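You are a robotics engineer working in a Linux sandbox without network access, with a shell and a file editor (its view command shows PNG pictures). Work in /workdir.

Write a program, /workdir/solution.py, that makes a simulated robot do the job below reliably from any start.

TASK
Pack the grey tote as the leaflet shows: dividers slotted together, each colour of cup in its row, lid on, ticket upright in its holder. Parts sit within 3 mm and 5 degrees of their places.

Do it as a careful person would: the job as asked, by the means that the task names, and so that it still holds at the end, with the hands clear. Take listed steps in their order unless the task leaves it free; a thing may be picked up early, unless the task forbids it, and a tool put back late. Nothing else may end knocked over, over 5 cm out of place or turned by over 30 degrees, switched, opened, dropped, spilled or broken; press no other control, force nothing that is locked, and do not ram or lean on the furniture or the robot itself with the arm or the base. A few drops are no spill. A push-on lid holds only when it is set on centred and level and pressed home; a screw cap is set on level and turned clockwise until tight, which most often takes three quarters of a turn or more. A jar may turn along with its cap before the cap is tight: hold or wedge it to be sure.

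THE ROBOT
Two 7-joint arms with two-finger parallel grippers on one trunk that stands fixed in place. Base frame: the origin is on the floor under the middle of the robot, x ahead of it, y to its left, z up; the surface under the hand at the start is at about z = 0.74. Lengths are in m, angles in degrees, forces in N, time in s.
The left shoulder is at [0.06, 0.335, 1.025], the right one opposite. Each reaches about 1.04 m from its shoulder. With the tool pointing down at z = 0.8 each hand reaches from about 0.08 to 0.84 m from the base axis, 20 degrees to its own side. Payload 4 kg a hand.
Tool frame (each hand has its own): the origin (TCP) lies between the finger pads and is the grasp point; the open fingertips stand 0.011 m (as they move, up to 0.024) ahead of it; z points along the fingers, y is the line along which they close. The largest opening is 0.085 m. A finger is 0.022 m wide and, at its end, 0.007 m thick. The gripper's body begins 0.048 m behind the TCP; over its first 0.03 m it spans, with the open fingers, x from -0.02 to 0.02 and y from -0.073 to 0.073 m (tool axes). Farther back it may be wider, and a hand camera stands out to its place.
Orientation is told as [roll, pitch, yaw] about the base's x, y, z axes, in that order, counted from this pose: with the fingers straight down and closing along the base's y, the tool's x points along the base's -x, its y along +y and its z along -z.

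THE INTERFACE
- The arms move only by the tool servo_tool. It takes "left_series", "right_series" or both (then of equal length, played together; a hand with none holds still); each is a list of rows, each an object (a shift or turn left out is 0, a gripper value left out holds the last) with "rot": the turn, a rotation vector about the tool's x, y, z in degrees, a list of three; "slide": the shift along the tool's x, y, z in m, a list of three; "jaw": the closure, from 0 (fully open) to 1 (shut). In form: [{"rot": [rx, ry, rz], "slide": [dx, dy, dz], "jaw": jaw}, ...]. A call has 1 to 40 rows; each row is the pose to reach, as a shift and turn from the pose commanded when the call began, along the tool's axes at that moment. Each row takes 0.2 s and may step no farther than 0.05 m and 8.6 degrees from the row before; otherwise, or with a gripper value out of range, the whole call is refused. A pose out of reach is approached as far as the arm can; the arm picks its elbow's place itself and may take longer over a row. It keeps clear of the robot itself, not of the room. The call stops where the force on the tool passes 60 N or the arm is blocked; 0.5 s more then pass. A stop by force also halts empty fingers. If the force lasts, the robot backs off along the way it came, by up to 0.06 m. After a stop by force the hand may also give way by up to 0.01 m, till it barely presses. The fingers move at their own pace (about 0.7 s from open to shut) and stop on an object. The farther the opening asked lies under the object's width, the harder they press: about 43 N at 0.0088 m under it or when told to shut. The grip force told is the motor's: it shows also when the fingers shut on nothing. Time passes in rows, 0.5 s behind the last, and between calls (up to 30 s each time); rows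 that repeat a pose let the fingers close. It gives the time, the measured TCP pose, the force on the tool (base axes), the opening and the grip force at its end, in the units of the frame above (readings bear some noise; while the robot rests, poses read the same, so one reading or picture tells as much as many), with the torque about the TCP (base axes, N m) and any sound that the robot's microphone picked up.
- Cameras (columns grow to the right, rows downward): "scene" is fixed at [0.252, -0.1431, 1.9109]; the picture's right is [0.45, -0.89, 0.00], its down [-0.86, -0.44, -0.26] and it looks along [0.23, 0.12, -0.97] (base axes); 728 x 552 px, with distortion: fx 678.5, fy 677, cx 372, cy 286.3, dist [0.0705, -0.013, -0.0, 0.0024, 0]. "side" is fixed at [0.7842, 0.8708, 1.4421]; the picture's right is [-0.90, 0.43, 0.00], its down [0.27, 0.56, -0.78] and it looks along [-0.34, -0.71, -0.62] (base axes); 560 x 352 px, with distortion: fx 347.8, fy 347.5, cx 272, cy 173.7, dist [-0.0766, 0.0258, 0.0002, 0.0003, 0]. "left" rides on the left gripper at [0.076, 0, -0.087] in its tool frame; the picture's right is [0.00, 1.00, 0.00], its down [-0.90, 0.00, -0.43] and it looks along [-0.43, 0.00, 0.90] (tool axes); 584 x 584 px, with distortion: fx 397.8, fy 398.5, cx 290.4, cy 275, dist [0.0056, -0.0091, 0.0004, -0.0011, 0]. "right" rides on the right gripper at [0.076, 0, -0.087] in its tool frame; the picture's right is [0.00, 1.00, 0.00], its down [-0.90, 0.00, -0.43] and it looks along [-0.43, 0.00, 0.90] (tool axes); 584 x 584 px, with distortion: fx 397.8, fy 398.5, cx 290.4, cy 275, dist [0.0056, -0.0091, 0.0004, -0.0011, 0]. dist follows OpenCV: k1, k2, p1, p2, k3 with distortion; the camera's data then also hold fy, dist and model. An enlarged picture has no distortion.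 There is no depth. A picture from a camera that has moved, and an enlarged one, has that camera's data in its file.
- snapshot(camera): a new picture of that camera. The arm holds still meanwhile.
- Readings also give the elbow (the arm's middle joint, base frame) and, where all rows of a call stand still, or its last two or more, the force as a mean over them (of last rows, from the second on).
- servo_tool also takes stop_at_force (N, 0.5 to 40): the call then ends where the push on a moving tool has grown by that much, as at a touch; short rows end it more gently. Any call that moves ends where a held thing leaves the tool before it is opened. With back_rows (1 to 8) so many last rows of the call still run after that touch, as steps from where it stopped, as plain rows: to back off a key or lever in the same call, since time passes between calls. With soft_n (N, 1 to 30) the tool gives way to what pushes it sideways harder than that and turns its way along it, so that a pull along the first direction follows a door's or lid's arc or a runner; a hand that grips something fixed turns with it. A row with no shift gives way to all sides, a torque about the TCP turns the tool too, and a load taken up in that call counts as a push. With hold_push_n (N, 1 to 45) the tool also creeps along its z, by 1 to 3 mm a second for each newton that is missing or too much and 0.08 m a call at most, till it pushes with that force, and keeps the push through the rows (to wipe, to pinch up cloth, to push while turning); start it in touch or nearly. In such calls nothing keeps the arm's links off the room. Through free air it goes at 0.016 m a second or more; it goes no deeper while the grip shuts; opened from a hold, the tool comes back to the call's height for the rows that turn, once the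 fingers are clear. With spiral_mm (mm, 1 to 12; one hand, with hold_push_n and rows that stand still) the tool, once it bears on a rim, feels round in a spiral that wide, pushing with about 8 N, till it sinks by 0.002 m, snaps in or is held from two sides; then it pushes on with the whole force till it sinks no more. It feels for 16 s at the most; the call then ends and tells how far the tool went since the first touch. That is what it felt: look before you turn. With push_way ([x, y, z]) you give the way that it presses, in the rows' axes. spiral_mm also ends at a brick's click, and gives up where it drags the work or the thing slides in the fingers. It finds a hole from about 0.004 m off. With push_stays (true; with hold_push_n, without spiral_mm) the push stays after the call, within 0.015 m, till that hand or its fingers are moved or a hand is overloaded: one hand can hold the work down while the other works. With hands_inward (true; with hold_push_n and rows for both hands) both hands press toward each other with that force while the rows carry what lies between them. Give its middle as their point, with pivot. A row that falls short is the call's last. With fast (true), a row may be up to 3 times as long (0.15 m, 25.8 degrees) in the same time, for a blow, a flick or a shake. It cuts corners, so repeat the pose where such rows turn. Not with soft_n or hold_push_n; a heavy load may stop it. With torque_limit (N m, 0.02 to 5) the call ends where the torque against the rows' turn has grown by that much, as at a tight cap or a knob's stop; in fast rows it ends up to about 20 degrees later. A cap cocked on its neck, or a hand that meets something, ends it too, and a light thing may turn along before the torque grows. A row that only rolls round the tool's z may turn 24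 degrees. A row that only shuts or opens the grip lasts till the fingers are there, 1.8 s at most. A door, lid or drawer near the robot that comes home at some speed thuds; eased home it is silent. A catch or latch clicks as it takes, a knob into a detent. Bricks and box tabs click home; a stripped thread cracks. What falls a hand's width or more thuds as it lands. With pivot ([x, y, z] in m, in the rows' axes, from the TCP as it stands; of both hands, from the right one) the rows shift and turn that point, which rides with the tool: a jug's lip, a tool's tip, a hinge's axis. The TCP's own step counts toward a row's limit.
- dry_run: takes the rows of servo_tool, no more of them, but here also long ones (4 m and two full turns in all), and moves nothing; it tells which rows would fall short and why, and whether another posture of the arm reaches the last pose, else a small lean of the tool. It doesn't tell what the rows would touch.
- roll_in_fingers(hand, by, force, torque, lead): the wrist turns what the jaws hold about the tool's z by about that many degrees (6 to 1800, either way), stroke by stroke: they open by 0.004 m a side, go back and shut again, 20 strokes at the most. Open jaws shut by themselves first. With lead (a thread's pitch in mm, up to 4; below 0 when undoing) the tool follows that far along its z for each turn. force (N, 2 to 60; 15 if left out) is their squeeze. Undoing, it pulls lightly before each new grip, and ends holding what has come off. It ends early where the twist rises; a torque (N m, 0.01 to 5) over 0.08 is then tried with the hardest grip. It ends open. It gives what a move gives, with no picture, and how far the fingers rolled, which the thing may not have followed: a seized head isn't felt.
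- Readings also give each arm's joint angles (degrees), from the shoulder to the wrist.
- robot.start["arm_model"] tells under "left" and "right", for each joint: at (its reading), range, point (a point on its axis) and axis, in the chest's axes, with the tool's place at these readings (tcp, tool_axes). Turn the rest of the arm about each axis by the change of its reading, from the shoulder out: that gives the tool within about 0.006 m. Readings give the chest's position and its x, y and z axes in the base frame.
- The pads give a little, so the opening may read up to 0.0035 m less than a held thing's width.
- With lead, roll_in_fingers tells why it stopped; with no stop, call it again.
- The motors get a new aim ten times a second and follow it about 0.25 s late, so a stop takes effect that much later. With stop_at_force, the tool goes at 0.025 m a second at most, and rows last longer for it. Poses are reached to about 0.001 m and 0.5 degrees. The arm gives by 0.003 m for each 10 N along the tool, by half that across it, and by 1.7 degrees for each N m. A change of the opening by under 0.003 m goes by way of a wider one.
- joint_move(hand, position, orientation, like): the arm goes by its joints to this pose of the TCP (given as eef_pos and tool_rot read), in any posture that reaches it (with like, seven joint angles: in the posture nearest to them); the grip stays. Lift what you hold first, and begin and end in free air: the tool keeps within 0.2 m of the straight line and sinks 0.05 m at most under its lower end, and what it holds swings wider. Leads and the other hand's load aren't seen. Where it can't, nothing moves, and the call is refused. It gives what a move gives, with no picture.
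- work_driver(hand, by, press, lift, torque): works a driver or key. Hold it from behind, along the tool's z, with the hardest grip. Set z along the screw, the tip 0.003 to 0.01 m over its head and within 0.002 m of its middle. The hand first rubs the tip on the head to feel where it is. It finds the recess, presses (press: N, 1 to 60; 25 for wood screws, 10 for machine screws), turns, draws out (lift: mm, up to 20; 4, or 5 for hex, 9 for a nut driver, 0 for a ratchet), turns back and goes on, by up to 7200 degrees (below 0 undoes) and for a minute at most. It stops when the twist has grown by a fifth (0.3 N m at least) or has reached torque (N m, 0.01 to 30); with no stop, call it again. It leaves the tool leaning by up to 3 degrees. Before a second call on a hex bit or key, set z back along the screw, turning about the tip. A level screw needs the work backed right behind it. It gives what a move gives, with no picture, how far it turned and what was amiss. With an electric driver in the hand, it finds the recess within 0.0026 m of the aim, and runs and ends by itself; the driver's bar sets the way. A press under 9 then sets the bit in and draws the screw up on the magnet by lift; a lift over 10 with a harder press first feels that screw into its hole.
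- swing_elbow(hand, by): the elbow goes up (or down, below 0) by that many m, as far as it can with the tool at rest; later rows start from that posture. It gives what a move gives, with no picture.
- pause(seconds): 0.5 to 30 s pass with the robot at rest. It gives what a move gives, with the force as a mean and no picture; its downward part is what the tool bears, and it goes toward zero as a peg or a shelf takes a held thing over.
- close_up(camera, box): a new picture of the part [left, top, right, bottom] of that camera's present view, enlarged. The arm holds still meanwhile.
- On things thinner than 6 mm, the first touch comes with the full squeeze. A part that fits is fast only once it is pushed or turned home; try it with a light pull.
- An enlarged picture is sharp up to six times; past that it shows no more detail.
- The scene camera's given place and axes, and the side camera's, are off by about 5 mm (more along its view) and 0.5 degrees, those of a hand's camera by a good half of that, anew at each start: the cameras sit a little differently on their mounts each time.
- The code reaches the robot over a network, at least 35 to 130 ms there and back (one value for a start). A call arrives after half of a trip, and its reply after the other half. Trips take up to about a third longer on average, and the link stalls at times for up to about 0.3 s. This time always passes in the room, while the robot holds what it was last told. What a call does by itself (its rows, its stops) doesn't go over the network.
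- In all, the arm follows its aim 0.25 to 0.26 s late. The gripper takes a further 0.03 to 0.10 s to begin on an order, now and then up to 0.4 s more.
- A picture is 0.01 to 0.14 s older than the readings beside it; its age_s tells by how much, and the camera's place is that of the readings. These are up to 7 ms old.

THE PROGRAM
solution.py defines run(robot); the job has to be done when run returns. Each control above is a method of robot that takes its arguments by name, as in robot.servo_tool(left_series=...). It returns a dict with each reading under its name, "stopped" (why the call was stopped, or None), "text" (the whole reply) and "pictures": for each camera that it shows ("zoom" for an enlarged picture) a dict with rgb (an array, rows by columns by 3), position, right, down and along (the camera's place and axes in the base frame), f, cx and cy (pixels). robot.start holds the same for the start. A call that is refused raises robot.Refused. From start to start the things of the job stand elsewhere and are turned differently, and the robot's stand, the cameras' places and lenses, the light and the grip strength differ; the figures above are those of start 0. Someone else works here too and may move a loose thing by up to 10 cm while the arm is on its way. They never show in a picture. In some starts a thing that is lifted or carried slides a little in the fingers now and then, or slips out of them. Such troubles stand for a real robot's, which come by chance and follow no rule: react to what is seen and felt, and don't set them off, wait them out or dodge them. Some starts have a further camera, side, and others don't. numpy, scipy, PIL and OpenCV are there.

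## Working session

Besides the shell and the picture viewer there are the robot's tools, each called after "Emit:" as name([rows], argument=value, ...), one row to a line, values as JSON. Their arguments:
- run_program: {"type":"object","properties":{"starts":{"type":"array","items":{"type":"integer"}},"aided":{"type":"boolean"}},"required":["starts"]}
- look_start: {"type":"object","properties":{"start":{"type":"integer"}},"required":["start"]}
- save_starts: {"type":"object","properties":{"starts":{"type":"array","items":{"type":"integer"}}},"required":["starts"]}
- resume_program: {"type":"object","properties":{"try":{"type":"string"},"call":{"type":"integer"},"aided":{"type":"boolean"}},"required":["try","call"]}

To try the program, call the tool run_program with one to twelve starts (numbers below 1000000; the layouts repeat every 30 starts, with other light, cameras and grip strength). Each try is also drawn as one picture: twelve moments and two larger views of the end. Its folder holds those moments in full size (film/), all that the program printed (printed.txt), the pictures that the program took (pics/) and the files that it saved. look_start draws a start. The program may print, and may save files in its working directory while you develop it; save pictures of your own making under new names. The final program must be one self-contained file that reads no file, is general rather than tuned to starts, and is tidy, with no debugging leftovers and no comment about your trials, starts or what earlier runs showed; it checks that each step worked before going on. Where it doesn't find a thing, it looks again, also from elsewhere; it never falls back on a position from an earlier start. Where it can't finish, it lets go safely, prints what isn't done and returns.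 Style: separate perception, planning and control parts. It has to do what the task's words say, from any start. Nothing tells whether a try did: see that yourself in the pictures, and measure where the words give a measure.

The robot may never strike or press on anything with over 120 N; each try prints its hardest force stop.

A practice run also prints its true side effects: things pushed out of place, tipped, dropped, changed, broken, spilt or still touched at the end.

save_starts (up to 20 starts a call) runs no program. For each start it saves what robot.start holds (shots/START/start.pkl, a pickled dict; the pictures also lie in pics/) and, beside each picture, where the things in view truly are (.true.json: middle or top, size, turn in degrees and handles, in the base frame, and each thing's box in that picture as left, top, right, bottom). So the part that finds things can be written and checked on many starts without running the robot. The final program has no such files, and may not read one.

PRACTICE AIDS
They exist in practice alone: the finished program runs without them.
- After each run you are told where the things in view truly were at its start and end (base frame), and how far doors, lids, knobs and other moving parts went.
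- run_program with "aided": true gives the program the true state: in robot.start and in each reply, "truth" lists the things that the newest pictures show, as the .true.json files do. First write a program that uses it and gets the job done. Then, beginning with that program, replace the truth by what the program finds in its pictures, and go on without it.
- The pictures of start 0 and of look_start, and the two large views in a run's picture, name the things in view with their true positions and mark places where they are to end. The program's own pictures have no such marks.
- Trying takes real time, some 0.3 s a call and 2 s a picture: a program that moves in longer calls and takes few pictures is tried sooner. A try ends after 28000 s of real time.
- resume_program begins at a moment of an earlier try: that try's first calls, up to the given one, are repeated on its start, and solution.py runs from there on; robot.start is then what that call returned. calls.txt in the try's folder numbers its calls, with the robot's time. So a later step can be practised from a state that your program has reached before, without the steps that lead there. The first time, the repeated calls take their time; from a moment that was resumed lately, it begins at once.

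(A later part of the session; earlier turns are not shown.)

View /workdir/v/a.png

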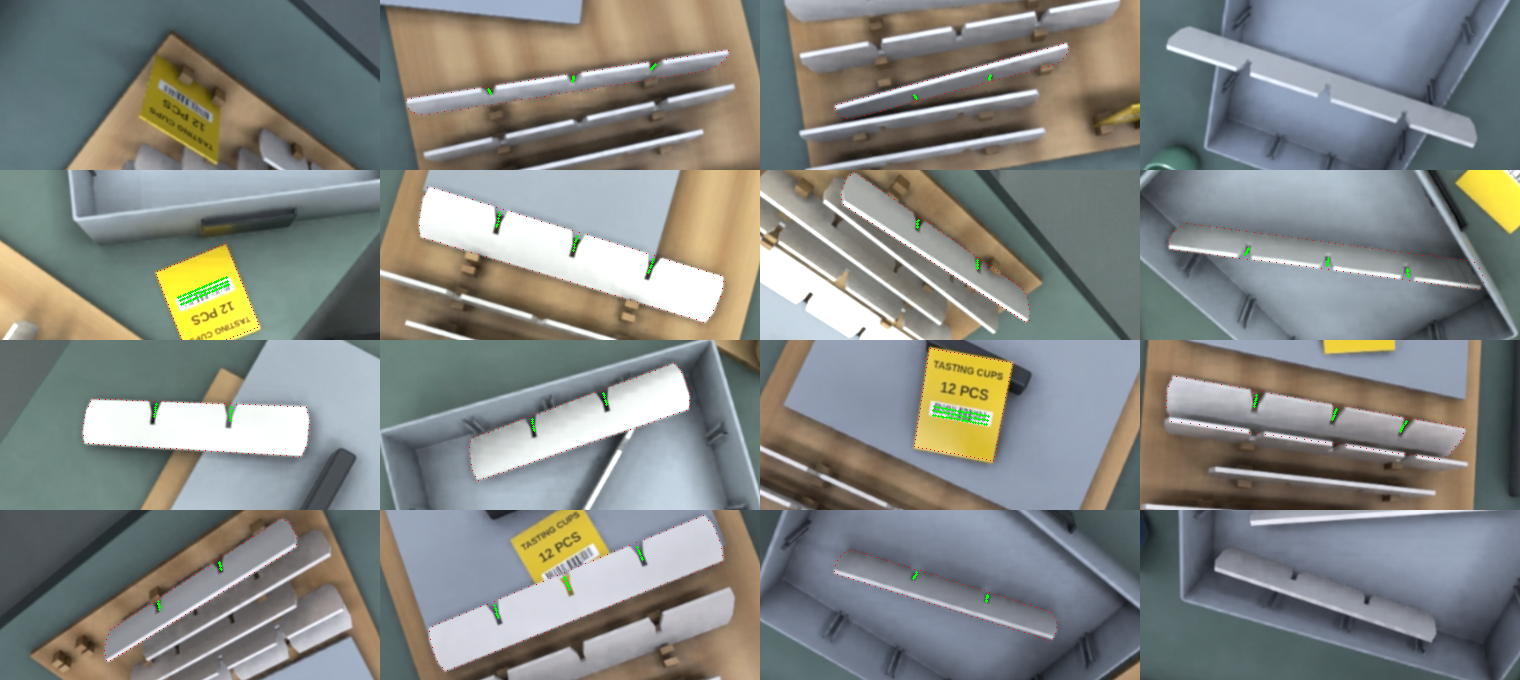

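```bash
cd /workdir && wc -l src/*.py && cat src/a_head.py
```

```text
  223 src/a_head.py
  317 src/b_view.py
  511 src/c_find.py
  431 src/e_plan.py
  221 src/g_control.py
  452 src/j_job.py
 2155 total
"""Packs the grey tote: dividers, cups by colour, lid and ticket.

After the shared geometry and the sizes of the parts, the file has four
parts: perception (pictures to poses), planning (reach, clearance, grips and
viewpoints), control (the arms) and the job itself. Lengths are in metres and
angles in radians unless a name says otherwise.
"""
import copy
import functools
import itertools
from dataclasses import dataclass, field, replace

import cv2
import numpy as np
from scipy import fft
from scipy.spatial.transform import Rotation

# ================================================================= geometry

X, Y, Z = np.eye(3)
MM = 0.001
DEG = np.pi / 180


def norm(v):
    return np.linalg.norm(v, axis=-1)


def unit(v):
    return v / np.maximum(norm(v), 1e-12)[..., None]


def turn(vector):
    """Rotation matrix of a rotation vector."""
    return cv2.Rodrigues(np.asarray(vector, float))[0]


def turn_vector(matrix):
    return Rotation.from_matrix(matrix).as_rotvec()


def angle_between(a, b):
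    return np.arctan2(norm(np.cross(a, b)), np.dot(a, b))


def swing(a, b):
    """Rotation vector of the shortest turn that takes direction a to b."""
    return unit(np.cross(a, b)) * angle_between(a, b)


def wrap(angle, period=2 * np.pi):
    return (angle + period / 2) % period - period / 2


def signed(*angles):
    return sorted({sign * angle * DEG for angle in angles for sign in (-1, 1)}, key=abs)


def heading(v):
    return np.arctan2(v[1], v[0])


def level(angle):
    """Level unit vector with this heading."""
    return np.array([np.cos(angle), np.sin(angle), 0.0])


def corners(low, high):
    return np.array(list(itertools.product(*zip(low, high))), float)


def circle(radius, height, count=32):
    angles = np.arange(count) * 2 * np.pi / count
    return np.stack([radius * np.cos(angles), radius * np.sin(angles), np.full(count, height)], 1)


class Pose:
    """A rigid transform: position p and rotation R."""

    def __init__(self, p=(0, 0, 0), R=None):
        self.p = np.array(p, float)
        self.R = np.eye(3) if R is None else np.array(R, float)

    @staticmethod
    def flat(x, y, z, yaw=0.0):
        return Pose((x, y, z), turn(Z * yaw))

    @staticmethod
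    def of(step):
        """The pose made of a shift (three values) and a rotation vector."""
        return Pose(step[:3], turn(step[3:]))

    def __matmul__(self, other):
        return Pose(self.p + self.R @ other.p, self.R @ other.R)

    def __call__(self, points):
        return np.asarray(points) @ self.R.T + self.p

    def local(self, points):
        return (np.asarray(points) - self.p) @ self.R

    def inverse(self):
        return Pose(-self.R.T @ self.p, self.R.T)

    def shifted(self, by):
        return Pose(self.p + by, self.R)

    def step_to(self, other):
        """Shift and rotation vector, in this pose's axes, that lead to the other."""
        return np.concatenate([self.local(other.p), turn_vector(self.R.T @ other.R)])

    @property
    def yaw(self):
        return heading(self.R[:, 0])

    @property
    def tilt(self):
        return angle_between(self.R[:, 2], Z)


HALF_TURN = Pose.flat(0, 0, 0, np.pi)

# ============================================================ the work's sizes
# Each part's frame has its origin under the middle of the part, z up and x
# along its length. The tote's ticket holder is on its -y wall.

TABLE = 0.74
BOARD = 8 * MM
TOTE = np.array([235, 177, 58]) * MM
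TOTE_WALL, TOTE_FLOOR, PITCH = 3 * MM, 4 * MM, 58 * MM
HOLDER_LOW, HOLDER_HIGH = np.array([-34, -95.5, 9]) * MM, np.array([34, -88.5, 35]) * MM
LONG, SHORT, TICKET = np.array([(228, 3, 36), (170, 3, 36), (60, 1.5, 70)]) * MM
CHAMFER, TAPER = 2.85 * MM, 11 * MM
DIVIDERS = {"long divider": LONG, "short divider": SHORT}
PLATES = {**DIVIDERS, "ticket": TICKET}
LID, LID_PLUG = np.array([235, 177, 9]) * MM, 6 * MM
HANDLE = np.array([80, 14, 18]) * MM
CUP_HEIGHT, CUP_RADIUS, CUP_BORE = 46 * MM, 23 * MM, 20.5 * MM
CUP_PROFILE = np.array([(0, 14.5), (2, 14.5), (8, 20), (22, 22.4), (35, 22.9), (46, 23)]) * MM
LEAFLET = np.array([155, 410, 260]) * MM

# Where the parts belong, in the tote's frame.
DIVIDER_PLACES = ([("long divider", Pose.flat(0, y * PITCH, TOTE_FLOOR)) for y in (0.5, -0.5)]
                  + [("short divider", Pose.flat(x * PITCH, 0, TOTE_FLOOR, np.pi / 2)) for x in (0, -1, 1)])
CUP_PLACES = [(colour, Pose.flat(x * PITCH, y * PITCH, TOTE_FLOOR))
              for colour, y in (("blue", 1), ("green", 0), ("white", -1))
              for x in (-1.5, -0.5, 0.5, 1.5)]
LID_PLACE = Pose.flat(0, 0, TOTE[2] - LID_PLUG)
TICKET_PLACE = Pose((0, -90.4 * MM, 10.5 * MM))


def block(size, base=0.0):
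    """Low and high corner of a box that stands centred at this height."""
    return size * (-0.5, -0.5, 0) + Z * base, size * (0.5, 0.5, 1) + Z * base


def tapered(size):
    """Corners of a divider, whose ends draw in towards its top and bottom."""
    low, high = block(size)
    return np.concatenate([corners(low + inset, high - inset) for inset in (X * CHAMFER, Z * TAPER)])


CUP_POINTS = np.concatenate([circle(radius, height) for height, radius in CUP_PROFILE])
SOLIDS = {"long divider": [tapered(LONG)], "short divider": [tapered(SHORT)],
          "lid": [corners(*block(LID)), corners(*block(HANDLE, LID[2]))],
          "ticket": [corners(*block(TICKET))], "cup": [CUP_POINTS]}


@dataclass(eq=False)
class Part:
    """A thing to be packed; place is where it belongs in the tote, once it has been put there."""
    kind: str
    pose: Pose
    colour: str = ""
    place: Pose = None

    @property
    def name(self):
        return f"{self.colour} {self.kind}".strip()

    @property
    def solids(self):
        return [self.pose(points) for points in SOLIDS[self.kind]]

    @property
    def middle(self):
        return self.pose(Z * SOLIDS[self.kind][0][:, 2].max() / 2)

    @property
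    def upright(self):
        return self.pose.tilt < 15 * DEG


# ============================================================ the hand's sizes

DOWN = np.diag([-1.0, 1.0, -1.0])
CAMERA = Pose((0.076, 0, -0.087), np.array([[0, 1, 0], [-0.9028, 0, -0.43], [-0.43, 0, 0.9028]]).T)


def fingertip(opening):
    """How far the fingertips stand ahead of the TCP at this opening."""
    return np.sqrt(0.0571 ** 2 - (opening / 2 - 0.0049) ** 2) - 0.0325


def hand_parts(opening):
    """The hand as convex pieces, each given by its corners in the tool frame."""
    face, tip = opening / 2 / MM, fingertip(opening) / MM
    shut = 1 - opening / 0.085
    knee = (62 - 7 * shut ** 2, -87 + 23 * shut)
    outlines = [
        (11, [(face, tip), (face + 7, tip), (face + 7, tip - 37.5), (face, tip - 37.5)]),
        (7, [(face + 7, tip - 6), (face + 13.5, tip - 8), (face + 13.5, tip - 40), (face + 7, tip - 40)]),
        (14, [(face + 1, tip - 39), (face + 14, tip - 39), (face + 31, tip - 46), (face + 32, tip - 55),
              (face + 1, tip - 52)]),
        (19.5, [(face + 1, tip - 43), (face + 14, tip - 43), (22, -78), (6, -78)]),
        (14, [(face + 19, tip - 53), (face + 32, tip - 49), (knee[0] + 9, knee[1]), (knee[0], knee[1] - 8),
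              (30, -85), (22, -72)])]
    parts = [np.array([(x, side * y, z) for x in (-half, half) for y, z in outline])
             for half, outline in outlines for side in (-1, 1)]
    parts += [corners((-30, -38, -100), (30, 38, -64)), corners((-45, -45, -135), (45, 45, -100)),
              corners((58, -20, -120), (101, 20, -81)), corners((-56, -25, -126), (-28, 25, -82)),
              corners((-47, -47, -200), (83, 47, -135))]
    return [part * MM for part in parts]
```

```bash
cd /workdir && cat src/b_view.py
```

```text
# =============================================================== perception
# ---------------------------------------------------------------- pictures


class Mount:
    """How a hand's camera truly sits, against its given place."""

    SLACK = np.array([3 * MM] * 3 + [0.35 * DEG] * 3)

    def __init__(self):
        self.error = Pose()
        self.known = False


class View:
    """A picture of a hand's camera, with its geometry."""

    def __init__(self, picture, mount, opening, sunk=0.0):
        """sunk tells how far the fingertips are hidden inside what they hold."""
        self.paint(picture["rgb"])
        left, _, right = np.linalg.svd(np.stack([picture[axis] for axis in ("right", "down", "along")], 1))
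        self.given = Pose(picture["position"], left @ right)
        self.mount = mount
        self.focal = np.array([picture["f"], picture.get("fy", picture["f"])])
        self.centre = np.array([picture["cx"], picture["cy"]])
        self.lens = picture.get("dist", np.zeros(5))
        self.free = np.zeros(self.rgb.shape[:2], np.float32)
        self.free[3:-3, 3:-3] = 1
        tool = self.given @ CAMERA.inverse()
        for part in hand_parts(opening)[:11]:
            self.cover(tool(np.minimum(part, (1, 1, fingertip(opening) - sunk))), 5 if mount.known else 14)

    def paint(self, rgb):
        self.rgb = cv2.GaussianBlur(rgb.astype(np.float32), (0, 0), 0.7)
        self.slopes = [cv2.Sobel(self.rgb, -1, *order, scale=1 / 8) for order in ((1, 0), (0, 1))]

    @property
    def camera(self):
        return self.given @ self.mount.error

    def project(self, points):
        local = self.camera.local(points)
        x, y = np.moveaxis(np.clip(local[..., :2] / np.maximum(local[..., 2:], 1e-3), -2, 2), -1, 0)
        k1, k2, p1, p2, k3 = self.lens
        r2 = np.minimum(x * x + y * y, 1.5)
        scale = 1 + r2 * (k1 + r2 * (k2 + r2 * k3))
        bent = (x * scale + 2 * p1 * x * y + p2 * (r2 + 2 * x * x),
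                y * scale + 2 * p2 * x * y + p1 * (r2 + 2 * y * y))
        return np.stack(bent, -1) * self.focal + self.centre

    def hull(self, points):
        """Pixels round the image of a convex thing, and which of its points they are."""
        pixels = self.project(points).astype(np.float32)
        order = cv2.convexHull(pixels, returnPoints=False).ravel()
        return pixels[order], order

    def cover(self, points, margin=3):
        """Marks the image of a convex thing as hiding what lies behind it."""
        outline = np.round(self.hull(points)[0]).astype(np.int32)
        cv2.fillConvexPoly(self.free, outline, 0)
        cv2.polylines(self.free, [outline], True, 0, 2 * margin)

    def without(self, *things):
        """A copy of this view in which these convex things are covered."""
        other = copy.copy(self)
        other.free = self.free.copy()
        for points in things:
            other.cover(points)
        return other

    def blurred(self, width):
        """A copy of this view whose edges are felt from farther away."""
        other = copy.copy(self)
        other.paint(cv2.GaussianBlur(self.rgb, (0, 0), width) * width)
        return other

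    def silhouette(self, feature, points):
        """A copy of this view that shows only a convex patch of some colour, the one near these points."""
        near, drawn = np.zeros((2,) + self.free.shape, np.uint8)
        cv2.fillConvexPoly(near, np.round(self.hull(points)[0]).astype(np.int32), 1)
        count, labels = cv2.connectedComponents(cv2.morphologyEx(
            (feature(self.rgb) > 0.5).astype(np.uint8), cv2.MORPH_OPEN, np.ones((3, 3))))
        sizes = np.bincount(labels[near > 0], minlength=count) * (np.arange(count) > 0)
        if sizes.max() > 30:
            cv2.fillConvexPoly(drawn, cv2.convexHull(np.argwhere(labels == sizes.argmax())[:, ::-1].astype(np.int32)), 100)
        other = copy.copy(self)
        other.paint(np.dstack([drawn] * 3))
        return other

    @staticmethod
    def sample(image, pixels):
        grid = pixels.reshape(len(pixels), -1, 2).astype(np.float32)
        return cv2.remap(image, grid, None, cv2.INTER_LINEAR).reshape(pixels.shape[:-1] + image.shape[2:])

    def shows(self, pixels):
        return self.sample(self.free, pixels) > 0.99

    def colours(self, points):
        """Colours at those of the points that the picture shows."""
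        pixels = self.project(points)
        return self.sample(self.rgb, pixels)[self.shows(pixels)]

    def edge_strength(self, pixels, normals, bright):
        """How clearly an edge with these normals runs through the pixels.

        Where bright is not 0, it tells on which side the edge must be lighter.
        """
        gx, gy = (self.sample(slope, pixels) for slope in self.slopes)
        nx, ny = normals[..., :1], normals[..., 1:]
        across, along = gx * nx + gy * ny, gy * nx - gx * ny
        strength = np.where(bright == 0, norm(across) / np.sqrt(3), across.mean(-1) * bright)
        return strength - 0.5 * norm(along) / np.sqrt(3)


# ------------------------------------------------------------- edge models
# A model lists the edges that a view shows of a thing, in the thing's frame:
# an array of (point, tangent, way to the lighter side or 0) for each sample.


def line(start, end, bright=(0, 0, 0), spacing=4 * MM, trim=2 * MM):
    start, end = np.array(start, float), np.array(end, float)
    length = norm(end - start)
    along = np.linspace(trim, length - trim, max(3, int(length / spacing)))
    way = (end - start) / length
    return np.stack(np.broadcast_arrays(start + along[:, None] * way, way, np.array(bright, float)), 1)


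def ring(radius, height, bright=0, count=36):
    out = circle(1, 0, count)
    return np.stack([out * radius + Z * height, np.cross(Z, out), out * bright], 1)


def rectangle(size, height, bright=0, **style):
    """The four sides of a level rectangle, each with its outward direction."""
    for out, along in ((X, Y), (-X, Y), (Y, X), (-Y, X)):
        middle, half = out * size / 2 + Z * height, along * size / 2
        yield out, line(middle - half, middle + half, -out * bright, **style)


def outline(view, pose, points, count=56):
    """Edge samples round the image of a convex thing."""
    pixels, order = view.hull(pose(points))
    loop = points[np.append(order, order[0])]
    lengths = norm(np.roll(pixels, -1, 0) - pixels) + 1e-6
    ends = np.cumsum(lengths)
    at = (np.arange(count) + 0.5) / count * ends[-1]
    index = np.searchsorted(ends, at)
    sides = loop[index + 1] - loop[index]
    share = (ends[index] - at) / lengths[index]
    return np.stack([loop[index + 1] - sides * share[:, None], unit(sides), np.zeros((count, 3))], 1)


def rim_edges(size, eye):
    """Top edges of a box that stand out against what lies below."""
    return [edges for out, edges in rectangle(size, size[2], trim=6 * MM) if out @ eye < abs(out) @ size / 2]


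def tote_edges(view, pose):
    """The rim is rounded, so its outline shows a little under its top."""
    eye = pose.local(view.camera.p)
    edges = []
    for out, outer in rectangle(TOTE, TOTE[2] - MM, 1, trim=6 * MM):
        edges.append(outer if out @ eye < abs(out) @ TOTE / 2 else outer[::4])
    return np.concatenate(edges)


def lid_edges(view, pose):
    edges = rim_edges(LID, pose.local(view.camera.p))
    handle = outline(view, pose, corners(*block(HANDLE, LID[2])))
    return np.concatenate(edges + [handle])


def strip_edges(size):
    """Model of a divider seen from above: its top face is a light strip between the chamfered corners."""
    x, y, z = size[0] / 2 - CHAMFER, size[1] / 2, size[2]
    edges = np.concatenate(
        [line((-x, side * y, z), (x, side * y, z), -side * Y) for side in (-1, 1)]
        + [line((side * x, -0.4 * MM, z), (side * x, 0.4 * MM, z), -side * X, trim=0) for side in (-1, 1)])
    return lambda view, pose: edges


def plate_edges(kind):
    return lambda view, pose: outline(view, pose, SOLIDS[kind][0], 90)


ticket_edges = plate_edges("ticket")


def ticket_top_edges(view, pose):
    """The edges of the ticket that stand out over the lid."""
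    edges = outline(view, pose, SOLIDS["ticket"][0], 150)
    return edges[edges[:, 0, 2] > 0.052]


CUP_RIM, CUP_LIP = ring(CUP_RADIUS, CUP_HEIGHT), ring(CUP_BORE, CUP_HEIGHT, 1)


def cup_edges(view, pose):
    edges, eye = outline(view, pose, CUP_POINTS), pose.local(view.camera.p)
    if eye[2] - CUP_HEIGHT < 0.3 * norm(eye):
        return edges
    near = CUP_RIM[:, 0, :2] @ eye[:2] > CUP_RADIUS ** 2
    return np.concatenate([edges, CUP_RIM[near], CUP_LIP])


def cup_rim_edges(view, pose):
    return np.concatenate([CUP_RIM, CUP_LIP])


# ------------------------------------------------------------ fitting edges


def place_edges(view, pose, model):
    """A model's samples as points, pixels, image normals and lighter sides."""
    edges = model(view, pose)
    points = pose(edges[:, 0])
    pixels, ahead, aside = view.project(points + 1e-4 * np.stack([0 * points, *(
        edges[:, k] @ pose.R.T for k in (1, 2))]))
    normals = unit(ahead - pixels) @ [[0, 1], [-1, 0]]
    return points, pixels, normals, np.sign(((aside - pixels) * normals).sum(1))


def match_edges(view, pose, model, reach):
    """Seeks the picture's edge within reach (pixels) of each sample shown.

    Gives the samples that found one (in the thing's frame), where they found
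    it, their normals, and how many samples were shown.
    """
    points, pixels, normals, bright = place_edges(view, pose, model)
    shown = view.shows(pixels)
    if not shown.any():
        return np.zeros((0, 3)), np.zeros((0, 2)), np.zeros((0, 2)), 0
    points, pixels, normals, bright = points[shown], pixels[shown], normals[shown], bright[shown]
    offsets = np.arange(-np.ceil(reach) - 1, np.ceil(reach) + 1.1, 0.5)
    probes = pixels[:, None] + normals[:, None] * offsets[:, None]
    strength = view.edge_strength(probes, normals[:, None], bright[:, None])
    before, here, after = strength[:, :-4], strength[:, 2:-2], strength[:, 4:]
    peaks = (here >= strength[:, 1:-3]) & (here > strength[:, 3:-1]) & (here > 2.0)
    merit = np.sqrt(np.abs(here)) * peaks * np.exp(-0.7 * (offsets[2:-2] / reach) ** 2)
    best = np.arange(len(points)), merit.argmax(1)
    bend = np.minimum(before[best] - 2 * here[best] + after[best], -1e-6)
    offset = offsets[2:-2][best[1]] + np.clip(0.5 * (before[best] - after[best]) / bend, -0.5, 0.5)
    found = merit[best] > 0
    return pose.local(points[found]), (pixels + normals * offset[:, None])[found], normals[found], shown.sum()


@dataclass
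class Fit:
    pose: Pose
    support: float
    shown: int
    doubt: np.ndarray

    def good(self, support=0.6, shown=30):
        return self.support >= support and self.shown >= shown


def slack(x, y, z, roll, pitch, yaw):
    """How far a guess may be off, in mm and degrees along the thing's axes."""
    return np.array([x * MM, y * MM, z * MM, roll * DEG, pitch * DEG, yaw * DEG])


def fit_edges(views, model, guess, spread, reach=8.0, mounts=()):
    """Moves a model until its edges lie on those of the pictures.

    The given mounts are adjusted along with the pose. Very close pictures show
    more than the model holds, so their pixels are counted in coarser grains.
    """
    pose = guess
    grains = [np.clip(0.16 / norm(guess(model(view, guess)[:, 0]) - view.camera.p).min(), 1, 2.2) for view in views]
    sigma = np.concatenate([spread] + [Mount.SLACK] * len(mounts))
    reaches = [reach * 0.6 ** k for k in range(8) if reach * 0.6 ** k > 2] + [2.0, 1.5]
    for span in reaches:
        matches = [match_edges(view, pose, model, span * grain) for view, grain in zip(views, grains)]
        for _ in range(4):
            rows, errors = [], []
            for view, grain, (local, seen, normals, _) in zip(views, grains, matches):
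                points, camera, normals = pose(local), view.camera, normals / grain
                rays = camera.local(points)
                pull = normals * view.focal / rays[:, 2:]
                pull = np.column_stack([pull, -(pull * rays[:, :2]).sum(1) / rays[:, 2]])
                own = pull @ camera.R.T @ pose.R
                moves = np.hstack([pull, np.cross(rays, pull)])
                rows.append(np.hstack([own, np.cross(local, own)] + [-moves * (view.mount is m) for m in mounts]))
                errors.append(((view.project(points) - seen) * normals).sum(1))
            rows, errors = np.vstack(rows), np.concatenate(errors)
            weights = 1 / (1 + (3 * errors / span) ** 2) ** 2 / (span / 1.5) ** 2
            drift = np.concatenate([guess.step_to(pose)] + [Pose().step_to(m.error) for m in mounts])
            stiffness = rows.T * weights @ rows + np.diag(sigma ** -2.0)
            step = -np.linalg.solve(stiffness, rows.T @ (weights * errors) + drift / sigma ** 2)
            pose = pose @ Pose.of(step[:6])
            for k, mount in enumerate(mounts, 1):
                mount.error = mount.error @ Pose.of(step[6 * k:6 * k + 6])
    shown = sum(match[3] for match in matches)
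    support = (np.abs(errors) < 0.8).sum() / max(shown, 1)
    return Fit(pose, support, shown, np.sqrt(np.diag(np.linalg.inv(stiffness))))


def scan(views, model, pose, shifts):
    """How well a model's edges are borne out at each of these small shifts."""
    total, count = np.zeros(len(shifts)), np.zeros(len(shifts))
    for view in views:
        points, pixels, normals, bright = place_edges(view, pose, model)
        middle = points.mean(0)
        probes = pixels + (view.project(middle + shifts) - view.project(middle))[:, None]
        strength = np.maximum(view.edge_strength(probes, normals, bright), 0)
        shown = view.shows(probes)
        total += (strength / (strength + 5) * shown).sum(1)
        count += shown.sum(1)
    return total / (count + 15)


def level_shifts(span, step):
    ticks = np.arange(-span, span + step / 2, step)
    return np.array([(x, y, 0) for x in ticks for y in ticks])
```

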